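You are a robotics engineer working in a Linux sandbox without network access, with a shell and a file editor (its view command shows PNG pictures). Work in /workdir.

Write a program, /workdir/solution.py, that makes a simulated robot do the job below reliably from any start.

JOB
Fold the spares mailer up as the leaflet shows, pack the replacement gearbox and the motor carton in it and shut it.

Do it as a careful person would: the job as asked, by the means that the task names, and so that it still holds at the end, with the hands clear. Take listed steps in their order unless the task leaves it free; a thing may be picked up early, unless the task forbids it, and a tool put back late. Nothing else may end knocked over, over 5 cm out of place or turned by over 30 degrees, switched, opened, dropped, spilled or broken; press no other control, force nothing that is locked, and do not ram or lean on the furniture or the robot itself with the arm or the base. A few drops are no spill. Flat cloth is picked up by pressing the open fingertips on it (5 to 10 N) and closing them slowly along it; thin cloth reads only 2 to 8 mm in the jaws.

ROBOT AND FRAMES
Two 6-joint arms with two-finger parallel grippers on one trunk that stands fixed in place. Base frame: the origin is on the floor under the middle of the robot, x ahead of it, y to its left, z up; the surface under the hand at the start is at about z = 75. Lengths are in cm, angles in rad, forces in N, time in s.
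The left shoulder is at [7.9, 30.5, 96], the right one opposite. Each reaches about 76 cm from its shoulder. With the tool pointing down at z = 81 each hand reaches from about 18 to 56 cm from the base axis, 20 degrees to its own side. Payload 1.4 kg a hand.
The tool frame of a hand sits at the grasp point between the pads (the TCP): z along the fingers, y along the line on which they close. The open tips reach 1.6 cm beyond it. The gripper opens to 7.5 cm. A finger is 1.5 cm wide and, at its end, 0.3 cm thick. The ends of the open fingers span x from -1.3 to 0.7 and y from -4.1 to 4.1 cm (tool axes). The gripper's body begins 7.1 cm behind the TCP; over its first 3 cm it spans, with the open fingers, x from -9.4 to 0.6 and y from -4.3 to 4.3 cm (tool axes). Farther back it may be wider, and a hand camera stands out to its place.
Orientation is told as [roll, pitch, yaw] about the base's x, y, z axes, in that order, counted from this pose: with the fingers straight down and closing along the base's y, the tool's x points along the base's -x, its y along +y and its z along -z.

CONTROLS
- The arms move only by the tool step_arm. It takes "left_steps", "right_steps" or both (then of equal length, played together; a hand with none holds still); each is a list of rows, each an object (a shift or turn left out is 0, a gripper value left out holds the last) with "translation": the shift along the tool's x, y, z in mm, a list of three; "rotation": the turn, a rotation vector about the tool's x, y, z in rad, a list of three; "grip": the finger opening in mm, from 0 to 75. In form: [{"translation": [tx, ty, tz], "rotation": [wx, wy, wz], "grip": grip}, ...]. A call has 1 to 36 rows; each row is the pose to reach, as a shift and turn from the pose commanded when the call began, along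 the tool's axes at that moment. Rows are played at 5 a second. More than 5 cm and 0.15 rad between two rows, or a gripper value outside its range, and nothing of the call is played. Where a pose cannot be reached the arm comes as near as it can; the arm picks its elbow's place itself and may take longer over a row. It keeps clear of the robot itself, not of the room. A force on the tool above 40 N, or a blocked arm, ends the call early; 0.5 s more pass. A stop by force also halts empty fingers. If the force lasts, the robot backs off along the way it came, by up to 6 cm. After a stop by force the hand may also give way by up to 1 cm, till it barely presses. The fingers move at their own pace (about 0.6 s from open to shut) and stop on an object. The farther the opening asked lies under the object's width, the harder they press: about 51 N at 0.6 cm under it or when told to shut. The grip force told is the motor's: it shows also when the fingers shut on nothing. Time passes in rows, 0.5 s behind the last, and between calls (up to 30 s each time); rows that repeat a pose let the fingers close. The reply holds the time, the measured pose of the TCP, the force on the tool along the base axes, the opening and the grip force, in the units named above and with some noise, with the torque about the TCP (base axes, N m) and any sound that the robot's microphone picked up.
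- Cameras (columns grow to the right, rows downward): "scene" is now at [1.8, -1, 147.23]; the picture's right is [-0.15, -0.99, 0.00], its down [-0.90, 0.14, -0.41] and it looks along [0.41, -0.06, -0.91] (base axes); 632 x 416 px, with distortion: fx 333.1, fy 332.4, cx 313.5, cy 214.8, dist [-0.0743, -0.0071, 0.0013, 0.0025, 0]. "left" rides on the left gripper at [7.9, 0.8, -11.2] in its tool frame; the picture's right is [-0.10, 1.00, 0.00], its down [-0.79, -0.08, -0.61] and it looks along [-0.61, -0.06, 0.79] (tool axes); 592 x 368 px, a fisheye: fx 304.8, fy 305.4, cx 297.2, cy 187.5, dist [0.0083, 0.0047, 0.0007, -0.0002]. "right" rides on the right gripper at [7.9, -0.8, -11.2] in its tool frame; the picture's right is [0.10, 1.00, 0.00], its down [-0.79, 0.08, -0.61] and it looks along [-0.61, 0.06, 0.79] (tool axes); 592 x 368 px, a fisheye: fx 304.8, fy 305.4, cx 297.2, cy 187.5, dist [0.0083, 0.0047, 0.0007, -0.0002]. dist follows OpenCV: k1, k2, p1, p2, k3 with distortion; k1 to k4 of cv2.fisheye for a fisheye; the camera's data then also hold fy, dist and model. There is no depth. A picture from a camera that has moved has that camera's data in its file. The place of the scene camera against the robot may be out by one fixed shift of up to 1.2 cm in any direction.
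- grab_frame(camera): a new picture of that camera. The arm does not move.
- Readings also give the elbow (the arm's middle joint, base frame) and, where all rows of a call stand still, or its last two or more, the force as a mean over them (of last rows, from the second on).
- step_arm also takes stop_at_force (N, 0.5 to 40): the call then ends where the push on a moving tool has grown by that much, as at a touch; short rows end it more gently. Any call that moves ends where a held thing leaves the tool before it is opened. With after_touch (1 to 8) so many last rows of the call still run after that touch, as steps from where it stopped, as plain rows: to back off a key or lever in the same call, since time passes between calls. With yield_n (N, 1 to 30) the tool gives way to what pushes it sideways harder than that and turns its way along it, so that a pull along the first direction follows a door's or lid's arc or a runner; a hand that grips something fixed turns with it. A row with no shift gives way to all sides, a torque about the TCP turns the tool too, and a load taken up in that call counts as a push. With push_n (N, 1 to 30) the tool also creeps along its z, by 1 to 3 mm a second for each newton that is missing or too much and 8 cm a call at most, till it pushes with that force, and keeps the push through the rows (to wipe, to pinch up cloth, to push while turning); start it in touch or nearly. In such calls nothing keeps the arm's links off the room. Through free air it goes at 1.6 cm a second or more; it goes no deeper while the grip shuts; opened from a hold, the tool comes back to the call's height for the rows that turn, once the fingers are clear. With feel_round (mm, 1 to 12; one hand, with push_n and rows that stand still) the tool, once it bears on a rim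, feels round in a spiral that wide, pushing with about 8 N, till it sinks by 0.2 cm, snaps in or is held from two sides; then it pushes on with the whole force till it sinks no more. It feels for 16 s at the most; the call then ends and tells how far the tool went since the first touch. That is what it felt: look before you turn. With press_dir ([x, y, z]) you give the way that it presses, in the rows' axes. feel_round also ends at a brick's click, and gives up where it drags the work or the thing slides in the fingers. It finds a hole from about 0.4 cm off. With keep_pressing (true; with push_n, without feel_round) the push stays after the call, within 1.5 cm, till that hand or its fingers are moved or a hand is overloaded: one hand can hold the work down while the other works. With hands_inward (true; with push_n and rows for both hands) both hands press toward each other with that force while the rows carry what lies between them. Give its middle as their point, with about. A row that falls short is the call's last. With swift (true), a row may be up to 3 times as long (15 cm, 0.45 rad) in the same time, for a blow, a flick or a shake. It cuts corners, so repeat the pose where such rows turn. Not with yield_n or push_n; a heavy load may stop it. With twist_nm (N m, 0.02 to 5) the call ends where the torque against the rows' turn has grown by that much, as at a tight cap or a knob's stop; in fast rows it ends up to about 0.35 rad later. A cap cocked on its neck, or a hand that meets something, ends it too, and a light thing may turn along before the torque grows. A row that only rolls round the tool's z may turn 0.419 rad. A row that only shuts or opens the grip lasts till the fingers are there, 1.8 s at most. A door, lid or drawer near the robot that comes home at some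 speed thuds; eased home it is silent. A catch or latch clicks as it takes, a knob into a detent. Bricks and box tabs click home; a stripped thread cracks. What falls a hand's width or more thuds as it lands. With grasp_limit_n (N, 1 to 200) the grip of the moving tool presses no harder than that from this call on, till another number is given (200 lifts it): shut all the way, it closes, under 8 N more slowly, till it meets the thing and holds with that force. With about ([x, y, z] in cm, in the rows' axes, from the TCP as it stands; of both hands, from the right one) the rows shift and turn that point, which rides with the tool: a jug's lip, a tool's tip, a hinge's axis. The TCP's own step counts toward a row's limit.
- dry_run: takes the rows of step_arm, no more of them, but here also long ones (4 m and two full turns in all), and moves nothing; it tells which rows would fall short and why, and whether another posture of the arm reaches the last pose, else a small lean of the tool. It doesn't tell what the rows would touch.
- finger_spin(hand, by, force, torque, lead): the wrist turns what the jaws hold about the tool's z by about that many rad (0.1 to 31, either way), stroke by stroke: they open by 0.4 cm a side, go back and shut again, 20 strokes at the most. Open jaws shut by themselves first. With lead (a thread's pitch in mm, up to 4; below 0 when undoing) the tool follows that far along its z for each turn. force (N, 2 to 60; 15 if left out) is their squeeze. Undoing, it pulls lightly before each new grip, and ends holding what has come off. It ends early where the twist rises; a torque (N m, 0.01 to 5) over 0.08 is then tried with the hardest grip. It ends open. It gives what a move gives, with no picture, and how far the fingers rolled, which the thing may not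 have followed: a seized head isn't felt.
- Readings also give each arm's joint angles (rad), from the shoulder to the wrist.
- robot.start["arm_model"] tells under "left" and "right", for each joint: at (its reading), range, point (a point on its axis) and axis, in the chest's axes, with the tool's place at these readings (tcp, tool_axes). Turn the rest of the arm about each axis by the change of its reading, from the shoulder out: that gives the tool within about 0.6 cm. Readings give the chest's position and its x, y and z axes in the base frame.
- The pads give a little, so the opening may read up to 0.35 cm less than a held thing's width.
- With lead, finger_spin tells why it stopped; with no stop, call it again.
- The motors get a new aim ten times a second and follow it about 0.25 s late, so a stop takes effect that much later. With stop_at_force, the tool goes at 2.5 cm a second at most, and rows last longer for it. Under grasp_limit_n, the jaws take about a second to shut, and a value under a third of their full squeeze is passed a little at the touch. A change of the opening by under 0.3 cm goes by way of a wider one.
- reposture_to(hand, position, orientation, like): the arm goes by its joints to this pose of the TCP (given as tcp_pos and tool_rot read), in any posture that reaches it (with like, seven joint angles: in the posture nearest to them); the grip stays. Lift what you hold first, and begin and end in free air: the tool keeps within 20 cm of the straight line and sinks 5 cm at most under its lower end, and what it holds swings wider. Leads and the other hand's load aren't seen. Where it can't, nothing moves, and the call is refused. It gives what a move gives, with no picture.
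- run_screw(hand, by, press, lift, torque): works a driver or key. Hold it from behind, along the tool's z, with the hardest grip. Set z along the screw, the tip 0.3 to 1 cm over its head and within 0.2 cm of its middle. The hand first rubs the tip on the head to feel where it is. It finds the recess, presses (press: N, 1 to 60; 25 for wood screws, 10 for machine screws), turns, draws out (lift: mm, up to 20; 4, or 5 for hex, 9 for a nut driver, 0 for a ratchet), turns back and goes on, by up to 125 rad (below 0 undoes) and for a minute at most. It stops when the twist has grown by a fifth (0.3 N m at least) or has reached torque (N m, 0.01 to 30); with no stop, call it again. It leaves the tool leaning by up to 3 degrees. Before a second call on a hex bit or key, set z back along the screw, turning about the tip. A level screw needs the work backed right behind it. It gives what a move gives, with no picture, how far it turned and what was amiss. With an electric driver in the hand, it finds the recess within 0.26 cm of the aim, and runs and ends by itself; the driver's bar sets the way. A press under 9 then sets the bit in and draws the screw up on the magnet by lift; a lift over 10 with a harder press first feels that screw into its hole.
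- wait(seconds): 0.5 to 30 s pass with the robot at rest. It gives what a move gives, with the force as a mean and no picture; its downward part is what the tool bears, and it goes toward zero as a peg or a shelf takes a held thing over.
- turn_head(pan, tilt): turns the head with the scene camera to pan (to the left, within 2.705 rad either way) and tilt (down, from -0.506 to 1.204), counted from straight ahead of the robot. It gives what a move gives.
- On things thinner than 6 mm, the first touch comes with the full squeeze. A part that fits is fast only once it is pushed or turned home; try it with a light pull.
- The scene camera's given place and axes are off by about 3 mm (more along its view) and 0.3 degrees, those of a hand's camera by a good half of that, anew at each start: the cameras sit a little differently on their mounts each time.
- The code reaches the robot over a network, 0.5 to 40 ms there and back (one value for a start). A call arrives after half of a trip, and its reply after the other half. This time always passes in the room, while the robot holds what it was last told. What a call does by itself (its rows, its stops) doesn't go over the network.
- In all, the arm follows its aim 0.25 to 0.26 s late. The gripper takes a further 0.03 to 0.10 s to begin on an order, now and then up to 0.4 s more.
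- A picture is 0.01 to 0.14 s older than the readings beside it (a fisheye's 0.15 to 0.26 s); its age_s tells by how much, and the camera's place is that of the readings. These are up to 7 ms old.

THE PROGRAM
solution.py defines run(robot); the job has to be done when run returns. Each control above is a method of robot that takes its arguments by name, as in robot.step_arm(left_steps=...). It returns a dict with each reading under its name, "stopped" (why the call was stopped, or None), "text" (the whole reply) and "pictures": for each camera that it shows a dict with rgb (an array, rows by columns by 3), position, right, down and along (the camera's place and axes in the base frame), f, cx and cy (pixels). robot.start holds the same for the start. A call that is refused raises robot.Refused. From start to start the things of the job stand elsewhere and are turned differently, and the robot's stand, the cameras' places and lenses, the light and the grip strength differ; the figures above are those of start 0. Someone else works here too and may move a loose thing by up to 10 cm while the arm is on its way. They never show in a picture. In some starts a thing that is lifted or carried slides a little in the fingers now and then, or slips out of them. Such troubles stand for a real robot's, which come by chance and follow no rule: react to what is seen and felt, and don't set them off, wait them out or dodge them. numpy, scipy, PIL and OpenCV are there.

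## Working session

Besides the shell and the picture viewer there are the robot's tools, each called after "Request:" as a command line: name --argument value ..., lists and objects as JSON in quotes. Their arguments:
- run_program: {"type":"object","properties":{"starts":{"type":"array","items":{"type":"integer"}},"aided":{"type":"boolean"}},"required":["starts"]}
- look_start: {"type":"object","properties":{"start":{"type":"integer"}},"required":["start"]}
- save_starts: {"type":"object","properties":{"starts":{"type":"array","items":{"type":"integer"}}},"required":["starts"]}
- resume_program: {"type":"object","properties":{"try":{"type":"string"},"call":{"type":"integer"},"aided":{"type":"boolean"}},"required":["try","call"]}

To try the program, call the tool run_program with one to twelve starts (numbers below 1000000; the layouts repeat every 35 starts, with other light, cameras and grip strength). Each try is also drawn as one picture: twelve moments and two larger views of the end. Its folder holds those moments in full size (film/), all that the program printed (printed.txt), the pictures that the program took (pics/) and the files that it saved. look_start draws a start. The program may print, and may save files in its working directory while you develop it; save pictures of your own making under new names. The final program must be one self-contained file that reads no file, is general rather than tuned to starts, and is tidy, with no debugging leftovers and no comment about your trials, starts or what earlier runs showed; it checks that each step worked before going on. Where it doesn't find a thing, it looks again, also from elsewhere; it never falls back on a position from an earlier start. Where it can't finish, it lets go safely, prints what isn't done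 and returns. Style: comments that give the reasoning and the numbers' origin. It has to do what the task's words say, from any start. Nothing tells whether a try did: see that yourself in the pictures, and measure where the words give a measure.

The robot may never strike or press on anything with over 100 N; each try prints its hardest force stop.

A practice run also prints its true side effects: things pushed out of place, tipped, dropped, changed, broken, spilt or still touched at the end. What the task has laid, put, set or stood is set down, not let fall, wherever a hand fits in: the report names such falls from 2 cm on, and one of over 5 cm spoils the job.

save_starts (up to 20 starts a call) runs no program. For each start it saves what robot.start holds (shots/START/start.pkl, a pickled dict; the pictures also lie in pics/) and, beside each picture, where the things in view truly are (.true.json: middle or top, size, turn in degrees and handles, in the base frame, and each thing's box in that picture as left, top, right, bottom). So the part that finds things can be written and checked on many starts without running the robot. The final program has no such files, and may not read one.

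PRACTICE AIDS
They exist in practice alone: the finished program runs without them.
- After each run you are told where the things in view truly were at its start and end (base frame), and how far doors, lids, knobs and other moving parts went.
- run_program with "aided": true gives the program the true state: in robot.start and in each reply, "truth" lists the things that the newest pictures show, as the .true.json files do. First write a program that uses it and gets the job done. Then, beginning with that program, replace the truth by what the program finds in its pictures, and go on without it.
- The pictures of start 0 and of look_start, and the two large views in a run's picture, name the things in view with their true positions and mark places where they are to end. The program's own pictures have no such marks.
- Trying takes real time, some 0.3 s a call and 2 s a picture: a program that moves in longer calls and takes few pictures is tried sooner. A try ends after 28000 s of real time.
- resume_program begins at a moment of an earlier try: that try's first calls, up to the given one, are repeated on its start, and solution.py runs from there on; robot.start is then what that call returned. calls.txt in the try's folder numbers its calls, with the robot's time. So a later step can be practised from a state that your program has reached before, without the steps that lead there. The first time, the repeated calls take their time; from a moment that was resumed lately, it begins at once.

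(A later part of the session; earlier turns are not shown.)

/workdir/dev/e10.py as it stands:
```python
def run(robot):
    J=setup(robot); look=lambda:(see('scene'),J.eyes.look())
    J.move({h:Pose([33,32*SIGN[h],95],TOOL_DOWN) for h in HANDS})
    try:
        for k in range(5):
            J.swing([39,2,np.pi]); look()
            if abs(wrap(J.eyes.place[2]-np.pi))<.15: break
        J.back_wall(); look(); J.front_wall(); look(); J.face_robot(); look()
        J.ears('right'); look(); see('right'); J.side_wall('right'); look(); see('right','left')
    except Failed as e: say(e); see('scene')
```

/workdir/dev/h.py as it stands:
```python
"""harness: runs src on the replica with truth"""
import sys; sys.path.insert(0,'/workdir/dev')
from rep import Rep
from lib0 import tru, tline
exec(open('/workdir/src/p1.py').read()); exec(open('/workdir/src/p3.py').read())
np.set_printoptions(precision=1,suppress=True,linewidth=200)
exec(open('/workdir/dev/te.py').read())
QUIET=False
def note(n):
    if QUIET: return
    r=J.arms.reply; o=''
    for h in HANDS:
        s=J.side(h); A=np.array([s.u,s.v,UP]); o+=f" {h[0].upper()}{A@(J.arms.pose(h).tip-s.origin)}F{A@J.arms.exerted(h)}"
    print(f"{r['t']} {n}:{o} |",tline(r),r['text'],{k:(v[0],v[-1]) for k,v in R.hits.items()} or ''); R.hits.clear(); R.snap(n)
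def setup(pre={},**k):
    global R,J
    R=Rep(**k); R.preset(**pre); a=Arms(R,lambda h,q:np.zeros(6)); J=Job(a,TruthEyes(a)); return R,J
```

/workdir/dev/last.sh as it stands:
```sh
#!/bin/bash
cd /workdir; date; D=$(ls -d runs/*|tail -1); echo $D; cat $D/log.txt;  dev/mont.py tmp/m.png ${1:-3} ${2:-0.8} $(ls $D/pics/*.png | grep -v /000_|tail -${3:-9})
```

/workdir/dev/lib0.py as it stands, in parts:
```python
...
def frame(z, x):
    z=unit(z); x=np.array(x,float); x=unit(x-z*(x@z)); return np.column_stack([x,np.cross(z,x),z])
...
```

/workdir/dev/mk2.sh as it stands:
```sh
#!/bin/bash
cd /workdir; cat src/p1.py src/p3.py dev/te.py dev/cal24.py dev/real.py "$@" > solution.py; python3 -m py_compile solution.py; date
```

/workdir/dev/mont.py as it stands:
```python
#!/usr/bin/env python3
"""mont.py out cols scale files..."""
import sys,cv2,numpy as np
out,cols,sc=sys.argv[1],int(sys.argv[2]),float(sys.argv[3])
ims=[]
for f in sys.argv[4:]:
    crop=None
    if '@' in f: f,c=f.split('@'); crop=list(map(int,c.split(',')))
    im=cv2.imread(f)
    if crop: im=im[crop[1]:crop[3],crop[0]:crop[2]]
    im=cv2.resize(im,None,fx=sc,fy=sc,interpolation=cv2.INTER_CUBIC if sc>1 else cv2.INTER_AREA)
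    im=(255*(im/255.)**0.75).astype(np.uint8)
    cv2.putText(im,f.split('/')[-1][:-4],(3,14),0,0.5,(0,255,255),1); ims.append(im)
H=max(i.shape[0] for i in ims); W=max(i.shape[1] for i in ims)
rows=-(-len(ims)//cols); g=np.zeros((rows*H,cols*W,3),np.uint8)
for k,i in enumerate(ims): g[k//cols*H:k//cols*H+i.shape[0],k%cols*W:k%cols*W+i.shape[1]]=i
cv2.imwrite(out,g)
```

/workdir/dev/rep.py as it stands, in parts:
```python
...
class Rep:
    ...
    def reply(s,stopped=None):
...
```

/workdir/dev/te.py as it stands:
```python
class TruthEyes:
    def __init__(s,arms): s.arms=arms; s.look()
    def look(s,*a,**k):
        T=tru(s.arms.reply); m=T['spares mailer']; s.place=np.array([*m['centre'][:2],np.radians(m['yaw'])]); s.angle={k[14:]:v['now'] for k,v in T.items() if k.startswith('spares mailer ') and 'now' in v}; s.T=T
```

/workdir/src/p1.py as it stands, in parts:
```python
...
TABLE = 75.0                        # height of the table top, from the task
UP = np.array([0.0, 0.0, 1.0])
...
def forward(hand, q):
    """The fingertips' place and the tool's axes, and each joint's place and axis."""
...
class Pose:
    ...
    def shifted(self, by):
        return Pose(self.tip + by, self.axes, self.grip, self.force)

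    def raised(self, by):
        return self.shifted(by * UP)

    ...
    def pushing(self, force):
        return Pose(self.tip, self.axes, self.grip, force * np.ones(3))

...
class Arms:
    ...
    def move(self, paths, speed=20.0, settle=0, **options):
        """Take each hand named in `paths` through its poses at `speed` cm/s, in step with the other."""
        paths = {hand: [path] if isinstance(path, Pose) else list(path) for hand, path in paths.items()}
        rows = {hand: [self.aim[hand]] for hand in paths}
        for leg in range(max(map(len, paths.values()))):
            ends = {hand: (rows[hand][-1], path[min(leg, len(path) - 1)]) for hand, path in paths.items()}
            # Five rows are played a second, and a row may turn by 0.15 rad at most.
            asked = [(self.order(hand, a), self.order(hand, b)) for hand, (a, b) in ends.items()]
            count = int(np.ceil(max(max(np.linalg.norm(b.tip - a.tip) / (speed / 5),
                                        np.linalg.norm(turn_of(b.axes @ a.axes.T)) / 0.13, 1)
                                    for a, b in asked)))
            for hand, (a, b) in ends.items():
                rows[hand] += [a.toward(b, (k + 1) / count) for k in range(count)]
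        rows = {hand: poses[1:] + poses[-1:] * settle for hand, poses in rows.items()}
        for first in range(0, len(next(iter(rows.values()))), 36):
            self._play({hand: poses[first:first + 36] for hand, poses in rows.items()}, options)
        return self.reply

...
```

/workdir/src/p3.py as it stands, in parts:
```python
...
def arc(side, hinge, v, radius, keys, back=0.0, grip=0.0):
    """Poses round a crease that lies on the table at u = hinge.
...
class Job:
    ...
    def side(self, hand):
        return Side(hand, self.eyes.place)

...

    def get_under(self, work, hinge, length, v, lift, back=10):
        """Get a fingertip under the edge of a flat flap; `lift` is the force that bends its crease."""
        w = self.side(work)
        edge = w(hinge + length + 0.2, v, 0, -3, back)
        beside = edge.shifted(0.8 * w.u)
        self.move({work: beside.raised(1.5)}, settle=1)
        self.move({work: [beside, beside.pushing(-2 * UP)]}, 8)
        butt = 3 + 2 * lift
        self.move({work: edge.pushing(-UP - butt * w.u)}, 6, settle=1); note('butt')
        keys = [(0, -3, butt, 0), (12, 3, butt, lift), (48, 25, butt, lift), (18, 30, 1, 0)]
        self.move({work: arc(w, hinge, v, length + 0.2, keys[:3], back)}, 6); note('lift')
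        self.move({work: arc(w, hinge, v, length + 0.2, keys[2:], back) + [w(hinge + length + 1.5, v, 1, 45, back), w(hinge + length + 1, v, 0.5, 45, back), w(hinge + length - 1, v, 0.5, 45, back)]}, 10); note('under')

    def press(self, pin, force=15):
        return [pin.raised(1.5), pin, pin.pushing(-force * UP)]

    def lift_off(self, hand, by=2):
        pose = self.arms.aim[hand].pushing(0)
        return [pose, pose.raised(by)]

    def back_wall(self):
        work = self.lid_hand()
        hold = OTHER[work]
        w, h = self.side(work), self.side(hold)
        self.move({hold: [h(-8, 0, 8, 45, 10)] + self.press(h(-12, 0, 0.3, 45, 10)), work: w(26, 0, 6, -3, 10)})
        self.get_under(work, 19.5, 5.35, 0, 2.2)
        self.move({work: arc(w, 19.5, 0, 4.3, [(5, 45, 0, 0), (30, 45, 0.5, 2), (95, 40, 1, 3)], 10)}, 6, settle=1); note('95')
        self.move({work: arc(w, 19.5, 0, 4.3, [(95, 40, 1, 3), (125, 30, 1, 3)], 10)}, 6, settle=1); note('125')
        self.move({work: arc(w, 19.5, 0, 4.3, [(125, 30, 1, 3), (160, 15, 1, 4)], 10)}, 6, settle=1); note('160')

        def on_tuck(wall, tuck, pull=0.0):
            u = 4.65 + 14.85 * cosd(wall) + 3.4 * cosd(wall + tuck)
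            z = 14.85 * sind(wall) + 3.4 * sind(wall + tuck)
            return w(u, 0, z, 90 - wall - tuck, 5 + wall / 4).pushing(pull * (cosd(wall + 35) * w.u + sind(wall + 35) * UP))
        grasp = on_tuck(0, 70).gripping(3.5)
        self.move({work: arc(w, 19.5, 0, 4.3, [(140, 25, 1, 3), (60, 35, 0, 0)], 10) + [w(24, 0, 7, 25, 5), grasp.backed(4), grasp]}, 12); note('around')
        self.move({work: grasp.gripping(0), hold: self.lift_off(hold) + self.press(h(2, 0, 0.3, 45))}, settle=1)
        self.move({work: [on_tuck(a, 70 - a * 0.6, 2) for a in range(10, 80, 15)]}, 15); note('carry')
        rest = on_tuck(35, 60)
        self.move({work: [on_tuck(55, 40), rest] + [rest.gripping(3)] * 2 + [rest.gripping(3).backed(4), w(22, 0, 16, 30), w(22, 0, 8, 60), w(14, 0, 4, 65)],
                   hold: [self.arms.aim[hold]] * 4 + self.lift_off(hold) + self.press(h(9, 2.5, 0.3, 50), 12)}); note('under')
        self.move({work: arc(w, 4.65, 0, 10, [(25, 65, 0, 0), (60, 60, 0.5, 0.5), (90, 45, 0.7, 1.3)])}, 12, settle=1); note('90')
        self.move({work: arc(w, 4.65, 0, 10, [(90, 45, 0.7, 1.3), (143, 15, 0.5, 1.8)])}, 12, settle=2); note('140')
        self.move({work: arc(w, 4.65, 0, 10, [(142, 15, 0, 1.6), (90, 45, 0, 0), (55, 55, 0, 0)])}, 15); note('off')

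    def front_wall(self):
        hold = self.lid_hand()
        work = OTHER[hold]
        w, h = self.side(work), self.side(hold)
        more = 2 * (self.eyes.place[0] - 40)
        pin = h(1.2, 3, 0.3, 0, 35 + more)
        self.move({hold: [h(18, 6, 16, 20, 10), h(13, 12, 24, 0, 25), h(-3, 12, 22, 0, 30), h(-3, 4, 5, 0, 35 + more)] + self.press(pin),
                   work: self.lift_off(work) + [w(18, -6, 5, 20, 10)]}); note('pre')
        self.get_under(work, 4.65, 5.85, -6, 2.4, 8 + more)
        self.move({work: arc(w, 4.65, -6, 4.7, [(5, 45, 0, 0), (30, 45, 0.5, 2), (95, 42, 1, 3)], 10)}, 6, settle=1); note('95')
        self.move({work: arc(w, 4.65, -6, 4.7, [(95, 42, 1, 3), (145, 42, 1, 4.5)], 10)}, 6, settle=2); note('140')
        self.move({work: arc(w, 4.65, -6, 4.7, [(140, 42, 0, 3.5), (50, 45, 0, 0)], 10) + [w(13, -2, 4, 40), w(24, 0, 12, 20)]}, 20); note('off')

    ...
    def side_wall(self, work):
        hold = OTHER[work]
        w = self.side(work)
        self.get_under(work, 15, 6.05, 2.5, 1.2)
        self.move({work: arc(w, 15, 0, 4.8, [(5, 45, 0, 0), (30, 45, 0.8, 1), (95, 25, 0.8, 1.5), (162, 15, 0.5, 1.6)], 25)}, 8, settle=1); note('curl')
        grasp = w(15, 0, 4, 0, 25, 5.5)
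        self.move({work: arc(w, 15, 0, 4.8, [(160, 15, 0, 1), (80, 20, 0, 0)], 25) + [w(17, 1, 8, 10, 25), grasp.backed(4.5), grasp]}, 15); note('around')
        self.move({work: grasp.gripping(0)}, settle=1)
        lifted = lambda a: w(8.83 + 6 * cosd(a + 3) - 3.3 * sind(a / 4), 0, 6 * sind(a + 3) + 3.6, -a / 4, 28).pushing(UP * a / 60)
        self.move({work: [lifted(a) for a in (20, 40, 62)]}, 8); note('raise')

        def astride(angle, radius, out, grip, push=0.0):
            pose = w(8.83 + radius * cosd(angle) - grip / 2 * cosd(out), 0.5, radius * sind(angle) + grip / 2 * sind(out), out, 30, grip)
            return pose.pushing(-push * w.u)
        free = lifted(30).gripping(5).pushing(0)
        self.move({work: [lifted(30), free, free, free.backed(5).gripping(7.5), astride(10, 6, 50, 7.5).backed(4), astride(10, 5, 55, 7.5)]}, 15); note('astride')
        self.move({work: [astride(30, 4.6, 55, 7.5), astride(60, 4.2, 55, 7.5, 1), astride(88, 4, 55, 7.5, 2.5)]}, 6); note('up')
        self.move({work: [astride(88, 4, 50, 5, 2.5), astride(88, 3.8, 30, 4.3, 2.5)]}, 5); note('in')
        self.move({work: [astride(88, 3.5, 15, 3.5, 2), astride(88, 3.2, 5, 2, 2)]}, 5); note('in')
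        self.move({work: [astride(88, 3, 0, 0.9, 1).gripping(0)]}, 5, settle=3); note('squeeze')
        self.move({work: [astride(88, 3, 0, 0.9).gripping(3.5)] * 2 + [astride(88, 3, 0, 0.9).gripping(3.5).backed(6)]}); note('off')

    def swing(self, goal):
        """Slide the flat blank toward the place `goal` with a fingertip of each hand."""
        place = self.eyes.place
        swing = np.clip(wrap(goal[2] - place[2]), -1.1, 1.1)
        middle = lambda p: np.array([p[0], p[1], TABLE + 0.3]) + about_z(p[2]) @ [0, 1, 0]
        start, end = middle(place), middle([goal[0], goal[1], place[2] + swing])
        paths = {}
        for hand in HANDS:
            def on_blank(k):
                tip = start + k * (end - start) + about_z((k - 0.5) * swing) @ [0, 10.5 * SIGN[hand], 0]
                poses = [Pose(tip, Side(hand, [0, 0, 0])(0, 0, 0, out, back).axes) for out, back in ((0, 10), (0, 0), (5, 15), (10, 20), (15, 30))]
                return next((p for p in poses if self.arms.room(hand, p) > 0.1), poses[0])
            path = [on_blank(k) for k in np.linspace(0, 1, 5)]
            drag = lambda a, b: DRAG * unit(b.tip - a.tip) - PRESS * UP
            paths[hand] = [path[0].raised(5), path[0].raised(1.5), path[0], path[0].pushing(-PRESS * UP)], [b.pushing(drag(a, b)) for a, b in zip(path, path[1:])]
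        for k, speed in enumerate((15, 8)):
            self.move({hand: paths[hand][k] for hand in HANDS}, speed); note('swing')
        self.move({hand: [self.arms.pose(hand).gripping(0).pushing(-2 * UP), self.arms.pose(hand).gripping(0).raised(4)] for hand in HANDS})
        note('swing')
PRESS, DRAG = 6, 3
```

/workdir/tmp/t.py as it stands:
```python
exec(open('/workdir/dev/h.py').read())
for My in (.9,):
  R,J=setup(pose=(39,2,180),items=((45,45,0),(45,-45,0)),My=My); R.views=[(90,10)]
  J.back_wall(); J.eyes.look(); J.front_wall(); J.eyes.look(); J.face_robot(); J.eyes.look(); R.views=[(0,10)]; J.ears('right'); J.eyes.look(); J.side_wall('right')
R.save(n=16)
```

```bash
cd /workdir && python3 - <<'E'
s=open('src/p3.py').read()
a=s.index('    def get_under'); b=s.index('    def press')
s=s[:a]+'''    def start_crease(self, work, hinge, length, v, lift, back=10):
        """Bend a flat flap by friction on its edge; `lift` is the force that bends its crease."""
        w = self.side(work)
        edge = w(hinge + length + 0.2, v, 0, -3, back)
        beside = edge.shifted(0.8 * w.u)
        self.move({work: beside.raised(1.5)}, settle=1)
        self.move({work: [beside, beside.pushing(-2 * UP)]}, 8)
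        butt = 3 + 2 * lift
        self.move({work: edge.pushing(-UP - butt * w.u)}, 6, settle=1); note('butt')
        keys = [(0, -3, butt, 0), (12, 3, butt, lift), (58, 28, butt, lift), (25, 30, 1, 0)]
        self.move({work: arc(w, hinge, v, length + 0.2, keys[:3], back)}, 6); note('lift')
        self.move({work: arc(w, hinge, v, length + 0.2, keys[2:], back) + [w(hinge + length + 1.5, v, 1.5, 35, back)]}, 10); note('let go')

    def get_under(self, work, edge, v, back=10):
        w = self.side(work)
        self.move({work: [w(edge + 1.5, v, 1.5, 45, back), w(edge + 1, v, 0.5, 45, back), w(edge - 1, v, 0.5, 45, back)]}, 10); note('under')

'''+s[b:]
s=s.replace('''        self.move({hold: [h(-8, 0, 8, 45, 10)] + self.press(h(-12, 0, 0.3, 45, 10)), work: w(26, 0, 6, -3, 10)})
        self.get_under(work, 19.5, 5.35, 0, 2.2)
''','''        self.move({work: [w(5, 2.5, 8, 40, 10)] + self.press(w(0, 2.5, 0.3, 40, 10)), hold: h(12, 2.5, 6, -3, 10)})
        self.start_crease(hold, 4.65, 5.85, 2.5, 2.4)
        self.move({work: self.lift_off(work) + [w(26, 0, 6, -3, 10)], hold: h(12, 0, 6, 45, 10)})
        self.move({hold: [h(-8, 0, 5, 45, 10)] + self.press(h(-12, 0, 0.3, 45, 10))})
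        self.start_crease(work, 19.5, 5.35, 0, 2.2)
        self.get_under(work, 24.85, 0)
''').replace("self.get_under(work, 4.65, 5.85, -6, 2.4, 8 + more)","self.get_under(work, 10.5, -6)").replace("self.get_under(work, 15, 6.05, 2.5, 1.2)","self.start_crease(work, 15, 6.05, 2.5, 1.5); self.get_under(work, 21.2, 0)").replace(", -6, ",", -5, ").replace("10.5, -6)","10.5, -5)")
open('src/p3.py','w').write(s)
s=open('src/p1.py').read()
s=s.replace("/ 0.13, 1)","/ 0.125, 1)")
open('src/p1.py','w').write(s)
E
python3 tmp/t.py | cut -c1-200 | tail -24
```

```text
56.1 under: L[ 9.7 -5.2  0.7]F[-1.7 -0.5 -1.3] R[1.4 3.2 0.6]F[ -0.7  -1.6 -18. ] | M[38.92, 2.19, 75.13] 179.9 tilt0 F=17 B=69 T=77  
58.7 95: L[ 4.9 -5.4  4.3]F[-4.3  0.5 -1.2] R[1.6 3.1 0.6]F[ -0.8  -1.4 -17.9] | M[39.03, 1.95, 75.13] 178.4 tilt0 F=84 B=70 T=77  
60.5 140: L[ 1.  -5.3  3.1]F[-3.5 -0.1 -5.9] R[1.7 3.1 0.6]F[ -0.9  -1.4 -18. ] | M[39.07, 1.68, 75.13] 176.6 tilt0 F=137 B=70 T=77  
63.9 off: L[23.7 -0.1 11.9]F[1.  0.3 0.9] R[1.7 3.1 0.6]F[ -0.9  -1.6 -18.1] | M[38.99, 1.56, 75.13] 175.7 tilt0 F=77 B=68 T=77  
66.5 pinch: L[24.4  1.9 11.9]F[0.8 0.3 0.7] R[-5.   4.   3.9]F[-0.6  0.1 -0.7] | M[39.04, 1.86, 75.15] 175.7 tilt0 F=89 B=70 T=77  
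70.5 turned: L[24.5  1.9 11.9]F[0.6 0.3 0.6] R[5.5 1.3 4.1]F[-0.1  0.8 -0.6] | M[42.06, 0.23, 75.26] -90.3 tilt2 F=86 B=71 T=77  
76.3 pin: L[5.6 0.8 0.6]F[ -2.   -2.8 -20.4] R[16.9 -7.2  2.8]F[-0.1 -0.2  0.7] | M[42.16, 0.19, 75.13] -90.1 tilt0 F=76 B=72 T=77  
79.5 back ear: L[5.6 0.6 0.6]F[ -1.9  -2.7 -20.1] R[ 6.6 -3.9  3.3]F[-2.2 -0.7 -1.7] | M[42.23, 0.26, 75.13] -89.6 tilt0 F=75 B=70 T=76 rbe=139  
81.1 out: L[5.6 0.6 0.6]F[ -1.8  -2.6 -19.9] R[15.   7.7  2.3]F[1.4 0.7 2.2] | M[42.26, 0.29, 75.12] -89.4 tilt0 F=75 B=74 T=76 rbe=80  
84.9 front ear: L[5.7 0.5 0.6]F[ -1.8  -2.4 -19.7] R[6.5 2.3 2.7]F[-2.5  1.5 -2.7] | M[42.38, 0.44, 75.13] -88.5 tilt0 F=76 B=74 T=77 rfe=137 rbe=79  
87.3 out: L[5.6 0.4 0.6]F[ -1.7  -2.3 -19.4] R[13.6  3.8  7.1]F[1.2 0.5 1. ] | M[42.32, 0.46, 75.12] -88.7 tilt0 F=75 B=74 T=77 rfe=80 rbe=79  
90.9 butt: L[5.4 0.4 0.6]F[ -1.7  -2.1 -19.2] R[21.2  2.7  0.1]F[-5.6 -0.3 -1.9] | M[42.31, 0.51, 75.13] -88.7 tilt0 F=75 B=74 T=77 rfe=79 rbe=78  
92.7 lift: L[5.4 0.4 0.6]F[ -1.8  -2.1 -19.3] R[18.8  2.8  4.8]F[-5.6 -0.4 -3.3] | M[42.28, 0.61, 75.13] -88.9 tilt0 F=75 B=74 T=77 rfe=79 rbe=78 rt=18 ri=35  
94.3 let go: L[5.4 0.4 0.6]F[ -1.8  -2.  -19.2] R[22.6  2.8  1.5]F[-0.6 -0.4 -0. ] | M[42.26, 0.64, 75.13] -89.0 tilt0 F=75 B=74 T=77 rfe=78 rbe=78 rt=4 ri=14  
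95.7 under: L[5.4 0.3 0.6]F[ -1.7  -2.  -19. ] R[20.4  0.1  0.3]F[-0.6 -0.5  0.1] | M[42.25, 0.64, 75.13] -89.0 tilt0 F=75 B=74 T=77 rfe=78 rbe=78 rt=4 ri=14  
100.1 curl: L[5.4 0.3 0.6]F[ -1.6  -1.9 -18.8] R[11.2 -0.1  1.6]F[-1.8 -0.8 -4.3] | M[42.18, 0.72, 75.12] -89.4 tilt0 F=75 B=74 T=77 rfe=89 rbe=89 rt=134 ri=35  
103.3 around: L[5.4 0.2 0.6]F[ -1.5  -1.7 -18.6] R[14.8  0.5  3.9]F[ 0.4 -0.7 -0.6] | M[42.16, 0.75, 75.13] -89.4 tilt0 F=75 B=74 T=77 rfe=80 rbe=80 rt=76 ri=14  
105.7 raise: L[5.3 0.2 0.6]F[ -1.2  -1.6 -18.2] R[11.   0.3  8.6]F[-0.5  0.4  2.9] | M[42.2, 0.7, 75.13] -89.2 tilt0 F=75 B=73 T=77 rfe=79 rbe=79 ro=53 rt=50 ri=3  
109.5 astride: L[5.3 0.2 0.6]F[ -1.1  -1.5 -17.9] R[11.9  0.6  3.9]F[-2.  -0.9 -0.6] | M[42.15, 0.72, 75.13] -89.4 tilt0 F=75 B=74 T=77 rfe=78 rbe=78 ro=22 rt=77 ri=15  
111.5 up: L[5.3 0.2 0.6]F[ -1.1  -1.4 -17.9] R[7.3 0.5 6.6]F[-4.3 -0.5 -0.3] | M[42.11, 0.75, 75.13] -89.5 tilt0 F=75 B=73 T=77 rfe=85 rbe=85 ro=81 rt=75 ri=14  
112.9 in: L[5.3 0.1 0.6]F[ -1.1  -1.4 -17.9] R[7.  0.6 5.2]F[-2.9 -1.4 -2.4] | M[42.09, 0.77, 75.12] -89.7 tilt0 F=75 B=73 T=77 rfe=91 rbe=89 ro=90 rt=78 ri=18  
114.3 in: L[5.3 0.1 0.6]F[ -1.1  -1.4 -17.8] R[7.7 0.5 4.3]F[-2.5 -3.1 -6. ] | M[42.1, 0.79, 75.13] -89.7 tilt0 F=75 B=73 T=77 rfe=88 rbe=88 ro=89 rt=85 ri=67  
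115.7 squeeze: L[5.3 0.1 0.6]F[ -1.   -1.3 -17.7] R[8.3 0.4 4.1]F[-1.5 -3.2 -6.6] | M[42.14, 0.81, 75.13] -89.3 tilt0 F=76 B=72 T=77 rfe=88 rbe=88 ro=88 rt=90 ri=92 sound: a click 
116.9 off: L[5.3 0.1 0.6]F[ -1.   -1.3 -17.7] R[8.3 3.2 8.3]F[0.6 0.2 0.4] | M[42.13, 0.82, 75.13] -89.3 tilt0 F=76 B=72 T=77 rfe=88 rbe=88 ro=88 rt=89 ri=89  
```

```bash
cd /workdir && cat > tmp/t2.py <<'E'
exec(open('/workdir/dev/h.py').read())
import mujoco
QUIET=True
R,J=setup(pose=(38,1,-153),items=((45,45,0),(45,-45,0)),edge=0)
def snap(*a):
    o={2:np.zeros(3),4:np.zeros(3)}
    for i,c in enumerate(R.d.contact):
        f=np.zeros(6); mujoco.mj_contactForce(R.m,R.d,i,f)
        for g in c.geom:
            if R.m.geom_contype[g] in o: o[R.m.geom_contype[g]]+=c.frame.reshape(3,3).T@f[:3]
    B=R.d.body('base'); M=B.xmat.reshape(3,3)
    if R.d.time>3.2: print(round(R.d.time,1),[M.T@(forward(h,R.d.qpos[a:a+6])[0]-B.xpos*100) for h,a in R.aq.items()],o[2],o[4],R.reply()['truth'][0]['yaw'])
R.snap=snap; R.every=.1
J.swing([39,2,np.pi])
E
python3 tmp/t2.py
```

```text
3.3 [array([-2.2, -9.5,  0.2]), array([ 2.8, 11.2,  0.2])] [-0.1  0.   5.3] [-0.1  0.1  5.7] -153.0
3.4 [array([-2.2, -9.5,  0.2]), array([ 2.8, 11.2,  0.2])] [-0.1  0.1  6.3] [-0.2  0.   6.6] -153.0
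3.5 [array([-2.2, -9.5,  0.2]), array([ 2.8, 11.2,  0.2])] [-0.1  0.1  6.7] [-0.2 -0.   6.8] -153.0
3.6 [array([-2.2, -9.5,  0.2]), array([ 2.8, 11.2,  0.2])] [-0.1  0.2  6.8] [-0.2 -0.   6.9] -153.0
3.7 [array([-2.2, -9.5,  0.2]), array([ 2.8, 11.2,  0.2])] [-0.2  0.2  6.9] [-0.1  0.1  5.6] -153.0
3.8 [array([-2.2, -9.5,  0.2]), array([ 2.8, 11.2,  0.2])] [-0.9  0.1  6.9] [ 0.6 -0.1  7. ] -153.0
3.9 [array([-2.2, -9.5,  0.2]), array([ 2.8, 11.2,  0.2])] [-1.9 -0.3  6.7] [ 1.4 -0.2  6. ] -153.0
4.0 [array([-2.2, -9.5,  0.2]), array([ 2.8, 11.2,  0.2])] [-2.8 -0.7  6.8] [ 2.1 -0.3  5.9] -153.0
4.1 [array([-2.2, -9.5,  0.2]), array([ 2.8, 11.2,  0.2])] [-3.5 -1.1  7.1] [ 2.8 -0.4  5.7] -153.0
4.2 [array([-2.3, -9.5,  0.2]), array([ 2.8, 11.2,  0.2])] [-4.1 -1.4  7.5] [ 3.4 -0.4  5.7] -153.0
4.3 [array([-2.3, -9.5,  0.2]), array([ 2.8, 11.2,  0.2])] [-5.2 -1.5  8.5] [ 4.4 -0.3  7.4] -153.4
4.4 [array([-2.6, -9.4,  0.2]), array([ 2.9, 11.1,  0.3])] [-10.1  -2.5  19.1] [0.5 0.  0.5] -154.1
4.5 [array([-3.1, -9.3,  0.2]), array([ 3.1, 11. ,  0.2])] [-11.2  -1.1  21.2] [ 3.  -1.3 -0.1] -155.3
4.6 [array([-3.6, -9.1,  0.2]), array([ 3.4, 10.8,  0.3])] [0. 0. 0.] [ 4.5 -1.3  8.5] -156.3
4.7 [array([-4. , -9. ,  0.2]), array([ 3.7, 10.6,  0.3])] [-8.8 -1.3 16.5] [0. 0. 0.] -157.4
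4.8 [array([-4.3, -8.9,  0.2]), array([ 4. , 10.4,  0.3])] [-0.2  0.   0.2] [0. 0. 0.] -158.7
4.9 [array([-4.5, -8.8,  0.2]), array([ 4.4, 10.1,  0.3])] [0. 0. 0.] [ 0.3 -0.2  0.4] -160.1
5.0 [array([-4.7, -8.7,  0.2]), array([ 4.5, 10. ,  0.3])] [-5.   0.3  7.4] [ 4.4 -2.   8.1] -161.5
5.1 [array([-4.8, -8.7,  0.2]), array([ 4.6, 10. ,  0.2])] [-3.9  0.2  6.8] [ 2.8 -0.7  4.1] -162.1
5.2 [array([-4.8, -8.7,  0.2]), array([ 4.6, 10. ,  0.2])] [-4.2  0.3  6.9] [ 3.4 -1.3  6.7] -162.2
5.3 [array([-4.8, -8.7,  0.2]), array([ 4.6, 10. ,  0.2])] [-4.1  0.3  6.9] [ 3.4 -1.3  6.7] -162.2
5.4 [array([-4.8, -8.7,  0.2]), array([ 4.6, 10. ,  0.2])] [-1.8  0.2  5.3] [ 1.4 -0.7  5.3] -162.2
5.5 [array([-4.8, -8.7,  0.2]), array([ 4.6, 10. ,  0.3])] [-0.1  0.2  3.3] [-0.2 -0.2  3.5] -162.2
5.6 [array([-4.7, -8.7,  0.3]), array([ 4.6, 10. ,  0.3])] [0. 0. 0.] [0. 0. 0.] -162.2
5.7 [array([-4.6, -8.9,  0.7]), array([ 4.9, 10.1,  0.8])] [0. 0. 0.] [0. 0. 0.] -162.2
5.8 [array([-4.6, -8.9,  1.7]), array([ 4.8, 10. ,  1.8])] [0. 0. 0.] [0. 0. 0.] -162.2
5.9 [array([-4.8, -8.7,  2.9]), array([ 4.5, 10. ,  3. ])] [0. 0. 0.] [0. 0. 0.] -162.2
6.0 [array([-5. , -8.5,  3.9]), array([4.3, 9.9, 3.9])] [0. 0. 0.] [0. 0. 0.] -162.2
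6.1 [array([-5. , -8.5,  4.1]), array([4.2, 9.9, 4.1])] [0. 0. 0.] [0. 0. 0.] -162.2
6.2 [array([-4.9, -8.6,  4.1]), array([4.4, 9.9, 4.1])] [0. 0. 0.] [0. 0. 0.] -162.2
6.3 [array([-4.9, -8.6,  4.1]), array([4.4, 9.9, 4.1])] [0. 0. 0.] [0. 0. 0.] -162.2
```

```bash
cd /workdir && sed -i 's/enumerate((15, 8))/enumerate((15, 2.5))/; s/^PRESS, DRAG = 6, 3/PRESS, DRAG = 6, 4/' src/p3.py && python3 tmp/t2.py | tail -1; dev/mk2.sh dev/e10.py
```

```text
8.9 [array([-4.2, -9.1,  4.2]), array([ 3.5, 10.6,  4.1])] [0. 0. 0.] [0. 0. 0.] -172.4
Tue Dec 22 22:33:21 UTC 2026
```

Request:
run_program --starts '[24]' --aided true

```text
start 24: the program ran to its end; ended at 16 s after 7 calls; force stops 1, the hardest at 40 N; side effects: none; picture: runs/019_start24/film.png
truly, at the start (base frame, cm): spares mailer middle [37.6, -1.3, 75.1], turned -107.0 degrees; replacement gearbox middle [55.8, 15.9, 76.0], turned 77.0 degrees; spares mailer inside top [38.0, -1.4, 75.3], turned -107.0 degrees; motor carton middle [53.0, -25.1, 76.0], turned 6.0 degrees; spares mailer right inner wall middle [32.2, -18.7, 75.1], turned to -0.0 degrees (shut 90.0, open 0.0); spares mailer left inner wall middle [43.0, 16.2, 75.1], turned to -0.0 degrees (shut 90.0, open 0.0); clipboard middle [45.5, 71.0, 75.9], turned -84.0 degrees; spares mailer left front ear middle [33.6, 11.0, 75.1], turned to -0.0 degrees (shut 90.0, open 0.0); spares mailer right wall top middle [33.2, -15.7, 75.1], turned to -0.0 degrees (shut 90.0, open 0.0); spares mailer left wall top middle [42.1, 13.1, 75.1], turned to -0.0 degrees (shut 90.0, open 0.0); packing box middle [-7.0, 63.0, 79.0], turned 3.0 degrees; spares mailer left outer wall middle [41.1, 10.0, 75.1], turned to -0.0 degrees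 (shut 90.0, open 0.0); spares mailer right outer wall middle [34.1, -12.6, 75.1], turned to -0.0 degrees (shut 90.0, open 0.0); packing box lid middle [-7.5, 72.0, 89.0], turned to 105.0 degrees (shut 0.0, open 120.0); spares mailer right back ear middle [41.6, -13.5, 75.1], turned to 0.0 degrees (shut 90.0, open 0.0)
truly, at the end (base frame, cm): spares mailer middle [37.9, 0.9, 75.2], turned -161.0 degrees; replacement gearbox middle [57.6, 15.6, 76.0], turned 100.0 degrees; spares mailer inside top [38.1, 0.5, 75.3], turned -161.0 degrees; motor carton middle [53.0, -25.1, 76.0], turned 6.0 degrees; spares mailer front wall middle [35.5, 8.1, 75.2], turned to 0.0 degrees (shut 90.0, open 0.0); spares mailer back wall middle [40.4, -6.3, 75.2], turned to -0.0 degrees (shut 90.0, open 0.0); spares mailer lid middle [42.8, -13.3, 75.2], turned to 0.0 degrees (shut 90.0, open 0.0); spares mailer right lid wing middle [33.5, -16.5, 75.2], turned to 0.2 degrees (shut 90.0, open 0.0); spares mailer right back ear middle [30.4, -9.5, 75.2], turned to 0.2 degrees (shut 90.0, open 0.0); spares mailer left front ear middle [45.5, 11.4, 75.2], turned to 0.0 degrees (shut 90.0, open 0.0); spares mailer tuck flap middle [45.1, -20.0, 75.2], turned to -0.0 degrees (shut 90.0, open 0.0); spares mailer right front ear middle [25.6, 4.5, 75.2], turned to 0.1 degrees (shut 90.0, open 0.0); spares mailer left lid wing middle [52.1, -10.1, 75.2], turned to 0.1 degrees (shut 90.0, open 0.0); spares mailer left back ear middle [50.3, -2.7, 75.2], turned to 0.1 degrees (shut 90.0, open 0.0); spares mailer left outer wall middle [49.1, 4.8, 75.2], turned to 0.0 degrees (shut 90.0, open 0.0); spares mailer right outer wall middle [26.8, -2.9, 75.2], turned to 0.0 degrees (shut 90.0, open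 0.0)
truly, parts that move: spares mailer right inner wall turns from 90 (shut) to 0 (open) degrees: -0 at the start, -0 to -0 on the way, -0 at the end; spares mailer left inner wall turns from 90 (shut) to 0 (open) degrees: -0 at the start, -0 to -0 on the way, -0 at the end; spares mailer left front ear turns from 90 (shut) to 0 (open) degrees: -0 at the start, -0 to -0 on the way, 0 at the end; spares mailer right wall top turns from 90 (shut) to 0 (open) degrees: -0 at the start, -0 to -0 on the way, -0 at the end; spares mailer left wall top turns from 90 (shut) to 0 (open) degrees: -0 at the start, -0 to -0 on the way, 0 at the end; spares mailer left outer wall turns from 90 (shut) to 0 (open) degrees: -0 at the start, -0 to -0 on the way, 0 at the end; spares mailer right outer wall turns from 90 (shut) to 0 (open) degrees: -0 at the start, -0 to -0 on the way, 0 at the end; packing box lid turns from 0 (shut) to 120 (open) degrees: 105 at the start, 105 to 105 on the way, 105 at the end
```

```bash
cd /workdir && dev/last.sh 3 0.8 9
```

```text
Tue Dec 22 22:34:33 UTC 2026
runs/019_start24
5.0 swing: L[7.1 6.8 0.5]F[-0.1 -0.3 -7.3] R[ 7.  -9.   0.2]F[-0.  -0.1 -5.6] | M[37.6, -1.3, 75.1] -107.0 tilt0 
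12.6 swing: L[12.7 -4.7  0.6]F[ 0.4 -2.5 -5.7] R[7.7 2.9 0.2]F[-1.5  2.1 -6.6] | M[38.0, 0.9, 75.1] -161.0 tilt0 
13.8 swing: L[12.7 -4.4  4.2]F[0.1 0.3 1.5] R[7.9 2.8 3.9]F[0.1 0.1 1.8] | M[37.9, 0.9, 75.1] -161.0 tilt0 
   ! 16.0 ['stopped in row 8 (left hand): the force on the tool passed its limit at 40 N (the readings are from after the stop); the commanded pose is now the measured one']
a move was cut short
```

View /workdir/tmp/m.png

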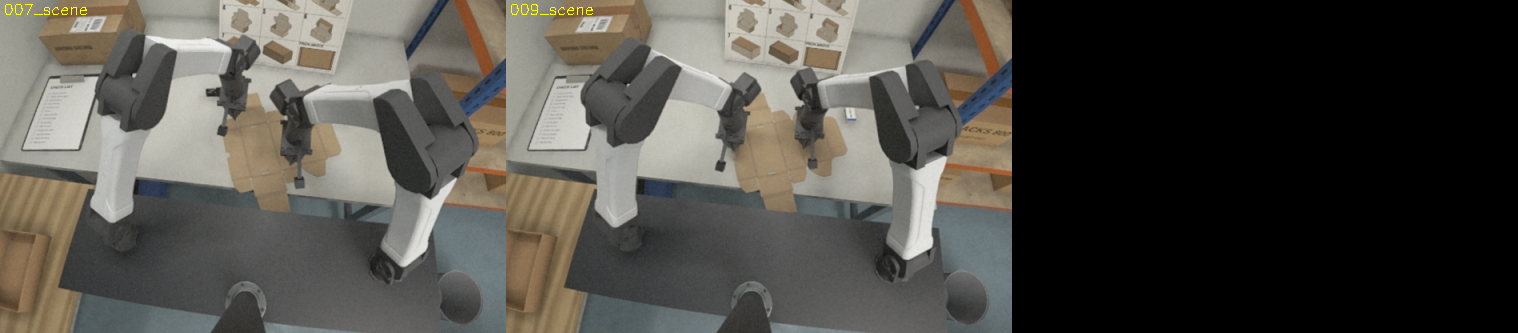

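```bash
cd /workdir && python3 - <<'E'
s=open('src/p1.py').read()
s=s.replace('''                                    for a, b in asked)))
''','''                                    for a, b in asked)))
            for a, b in ends.values():
                if b.tip[2] < TABLE + 0.8:      # land at 2.5 cm/s, or the touch is a blow
                    count = max(count, int(np.ceil((a.tip[2] - b.tip[2]) / 0.51)))
''')
open('src/p1.py','w').write(s)
E
sed -i 's/enumerate((15, 2.5))/enumerate((15, 4))/; s/^PRESS, DRAG = 6, 4/PRESS, DRAG = 8, 4/; s/swing = np.clip(wrap(goal\[2\] - place\[2\]), -1.1, 1.1)/swing = np.clip(1.35 * wrap(goal[2] - place[2]), -1.3, 1.3)/' src/p3.py; dev/mk2.sh dev/e10.py
```

```text
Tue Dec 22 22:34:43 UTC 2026
```

Request:
run_program --starts '[24]' --aided true

```text
start 24: the program ran to its end; ended at 80 s after 36 calls; force stops 0; side effects: spares box is still touched; picture: runs/020_start24/film.png
truly, at the start (base frame, cm): spares mailer middle [37.6, -1.3, 75.1], turned -107.0 degrees; replacement gearbox middle [55.8, 15.9, 76.0], turned 77.0 degrees; spares mailer inside top [38.0, -1.4, 75.3], turned -107.0 degrees; motor carton middle [53.0, -25.1, 76.0], turned 6.0 degrees; spares mailer right inner wall middle [32.2, -18.7, 75.1], turned to -0.0 degrees (shut 90.0, open 0.0); spares mailer left inner wall middle [43.0, 16.2, 75.1], turned to -0.0 degrees (shut 90.0, open 0.0); clipboard middle [45.5, 71.0, 75.9], turned -84.0 degrees; spares mailer left front ear middle [33.6, 11.0, 75.1], turned to -0.0 degrees (shut 90.0, open 0.0); spares mailer right wall top middle [33.2, -15.7, 75.1], turned to -0.0 degrees (shut 90.0, open 0.0); spares mailer left wall top middle [42.1, 13.1, 75.1], turned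 to -0.0 degrees (shut 90.0, open 0.0); packing box middle [-7.0, 63.0, 79.0], turned 3.0 degrees; spares mailer left outer wall middle [41.1, 10.0, 75.1], turned to -0.0 degrees (shut 90.0, open 0.0); spares mailer right outer wall middle [34.1, -12.6, 75.1], turned to -0.0 degrees (shut 90.0, open 0.0); packing box lid middle [-7.5, 72.0, 89.0], turned to 105.0 degrees (shut 0.0, open 120.0); spares mailer right back ear middle [41.6, -13.5, 75.1], turned to 0.0 degrees (shut 90.0, open 0.0)
truly, at the end (base frame, cm): spares mailer middle [37.6, 1.5, 75.1], turned -173.0 degrees; replacement gearbox middle [57.5, 15.7, 76.0], turned 101.0 degrees; spares mailer inside top [37.7, 1.1, 75.3], turned -173.0 degrees; motor carton middle [53.0, -25.1, 76.0], turned 6.0 degrees; spares mailer back wall middle [38.6, -6.0, 75.2], turned to 0.0 degrees (shut 90.0, open 0.0); spares mailer right outer wall middle [25.9, 0.0, 75.2], turned to 0.2 degrees (shut 90.0, open 0.0); spares mailer right back ear middle [28.2, -7.2, 75.2], turned to 0.4 degrees (shut 90.0, open 0.0); spares mailer front wall middle [36.6, 9.0, 75.2], turned to 0.0 degrees (shut 90.0, open 0.0); spares mailer right front ear middle [26.2, 7.6, 75.2], turned to 0.7 degrees (shut 90.0, open 0.0); spares mailer right wall top middle [22.7, -0.4, 75.2], turned to 0.0 degrees (shut 90.0, open 0.0); spares mailer left front ear middle [47.1, 10.3, 75.2], turned to 0.1 degrees (shut 90.0, open 0.0); spares mailer lid middle [39.6, -13.4, 75.2], turned to 0.0 degrees (shut 90.0, open 0.0); spares mailer right inner wall middle [19.5, -0.8, 75.2], turned to 0.0 degrees (shut 90.0, open 0.0); spares mailer right lid wing middle [29.8, -14.6, 75.2], turned to 0.5 degrees (shut 90.0, open 0.0); spares mailer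 left back ear middle [49.0, -4.5, 75.2], turned to 0.5 degrees (shut 90.0, open 0.0); spares mailer left outer wall middle [49.3, 3.1, 75.2], turned to 0.0 degrees (shut 90.0, open 0.0)
truly, parts that move: spares mailer right inner wall turns from 90 (shut) to 0 (open) degrees: -0 at the start, -0 to -0 on the way, 0 at the end; spares mailer left inner wall turns from 90 (shut) to 0 (open) degrees: -0 at the start, -0 to -0 on the way, 0 at the end; spares mailer left front ear turns from 90 (shut) to 0 (open) degrees: -0 at the start, -0 to 0.1 on the way, 0.1 at the end; spares mailer right wall top turns from 90 (shut) to 0 (open) degrees: -0 at the start, -0 to -0 on the way, 0 at the end; spares mailer left wall top turns from 90 (shut) to 0 (open) degrees: -0 at the start, -0 to 0.1 on the way, 0 at the end; spares mailer left outer wall turns from 90 (shut) to 0 (open) degrees: -0 at the start, -0 to 0.1 on the way, 0 at the end; spares mailer right outer wall turns from 90 (shut) to 0 (open) degrees: -0 at the start, -0 to 0.2 on the way, 0.2 at the end; packing box lid turns from 0 (shut) to 120 (open) degrees: 105 at the start, 105 to 105 on the way, 105 at the end
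```

```bash
cd /workdir && dev/last.sh 3 0.8 9
```

```text
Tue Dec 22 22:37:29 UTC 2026
runs/020_start24
5.5 swing: L[6.1 7.5 0.5]F[-0.1 -0.2 -9.6] R[ 6.2 -9.4  0.2]F[ 0.2 -0.2 -7.8] | M[37.6, -1.3, 75.1] -107.0 tilt0 
11.1 swing: L[12.4 -4.   0.5]F[-0.1 -4.5 -9. ] R[7.6 3.2 0.2]F[-2.   3.4 -8.2] | M[37.6, 0.9, 75.1] -164.0 tilt0 
12.2 swing: L[12.4 -3.8  4.1]F[ 0.2 -0.   1.3] R[7.8 3.1 3.9]F[-0.   0.5  1.9] | M[37.6, 0.9, 75.2] -164.0 tilt0 
14.8 swing: L[ 9.6 -1.   0.4]F[-0.1 -0.2 -8.9] R[11.5  1.2  0.2]F[ 0.  -0.1 -7.6] | M[37.6, 0.9, 75.1] -164.0 tilt0 
17.8 swing: L[ 9.7 -4.9  0.5]F[ -1.3  -5.2 -10.1] R[9.5 3.5 0.2]F[-2.5  2.7 -7.8] | M[37.6, 1.6, 75.2] -173.0 tilt0 
18.9 swing: L[ 9.6 -4.8  4.2]F[ 0.4 -0.1  1.4] R[9.6 3.6 3.9]F[-0.1  0.4  1.5] | M[37.6, 1.6, 75.2] -173.0 tilt0 
26.9 butt: L[10.3  2.3  0.3]F[-7.2 -0.3 -2.6] R[0.3 2.9 0. ]F[ -0.9  -0.2 -15. ] | M[37.6, 1.6, 75.1] -173.0 tilt0 
28.9 lift: L[6.5 3.  4.9]F[1.6 0.2 2.5] R[0.3 2.9 0. ]F[ -0.9  -0.2 -15. ] | M[37.6, 1.5, 75.1] -173.0 tilt0 
30.6 let go: L[11.9  2.4  1.6]F[-0.1  0.   0.2] R[0.3 2.9 0. ]F[ -0.9  -0.2 -15. ] | M[37.6, 1.5, 75.1] -173.0 tilt0 
40.9 butt: L[-11.5   0.4   0.1]F[ -2.5  -0.3 -16.2] R[24.6 -0.   0.2]F[-6.2 -0.2 -2. ] | M[37.6, 1.5, 75.2] -173.0 tilt0 
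42.9 lift: L[-11.5   0.4   0.1]F[ -2.8  -0.4 -16.6] R[20.6  1.5  4.3]F[-0.4  0.1 -0.2] | M[37.6, 1.6, 75.2] -173.0 tilt0 
44.7 let go: L[-11.5   0.4   0.1]F[ -2.8  -0.4 -16.6] R[26.4  0.   1.5]F[-0.3  0.1  0.1] | M[37.6, 1.6, 75.2] -173.0 tilt0 
46.5 under: L[-11.4   0.4   0.1]F[ -2.8  -0.4 -16.6] R[24.7  0.   0.4]F[-3.2 -1.1 -2.2] | M[37.6, 1.6, 75.2] -173.0 tilt0 
49.2 95: L[-11.5   0.4   0.1]F[ -2.8  -0.4 -16.6] R[18.4  0.6  4.3]F[ 0.4 -0.   0. ] | M[37.6, 1.6, 75.2] -173.0 tilt0 
50.6 125: L[-11.5   0.4   0.1]F[ -2.8  -0.4 -16.6] R[16.7  0.8  3.1]F[ 0.1 -0.   0.1] | M[37.6, 1.6, 75.2] -173.0 tilt0 
52.1 160: L[-11.5   0.4   0.1]F[ -2.8  -0.4 -16.6] R[15.8  1.   0.7]F[-0.1  0.  -0.8] | M[37.6, 1.6, 75.2] -173.0 tilt0 
55.5 around: L[-11.5   0.4   0.1]F[ -2.8  -0.4 -16.6] R[20.7 -0.3  3.6]F[-0.8 -0.4 -2.3] | M[37.6, 1.6, 75.2] -173.0 tilt0 
61.6 carry: L[ 2.2 -0.   0.1]F[ -1.1   0.  -14.8] R[ 8.8 -0.5 17.8]F[0.2 0.6 0.4] | M[37.6, 1.5, 75.1] -173.0 tilt0 
67.2 under: L[9.3 2.7 0.1]F[ -1.8  -0.2 -12.1] R[14.1 -0.1  4.2]F[-1.4  0.1 -0.4] | M[37.6, 1.5, 75.2] -173.0 tilt0 
69.4 90: L[9.3 2.7 0.1]F[ -2.   -0.2 -12.4] R[4.5 0.3 9.7]F[0.6 0.  0.4] | M[37.6, 1.5, 75.2] -173.0 tilt0 
71.5 140: L[9.3 2.7 0.1]F[ -2.   -0.2 -12.4] R[-3.3  0.1  5.7]F[ 0.1  0.  -0.8] | M[37.6, 1.5, 75.2] -173.0 tilt0 
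74.1 off: L[9.3 2.7 0.1]F[ -1.7  -0.3 -12.2] R[10.2 -0.   8.4]F[0.3 0.2 0.1] | M[37.6, 1.5, 75.2] -173.0 tilt0 
   ! 80.1 ["right hand out of reach, approached as far as the arm can: row 27 (row 27: the arm would meet the robot's body; short by 2.2 cm and 0.07 rad)"]
a move was cut short
```

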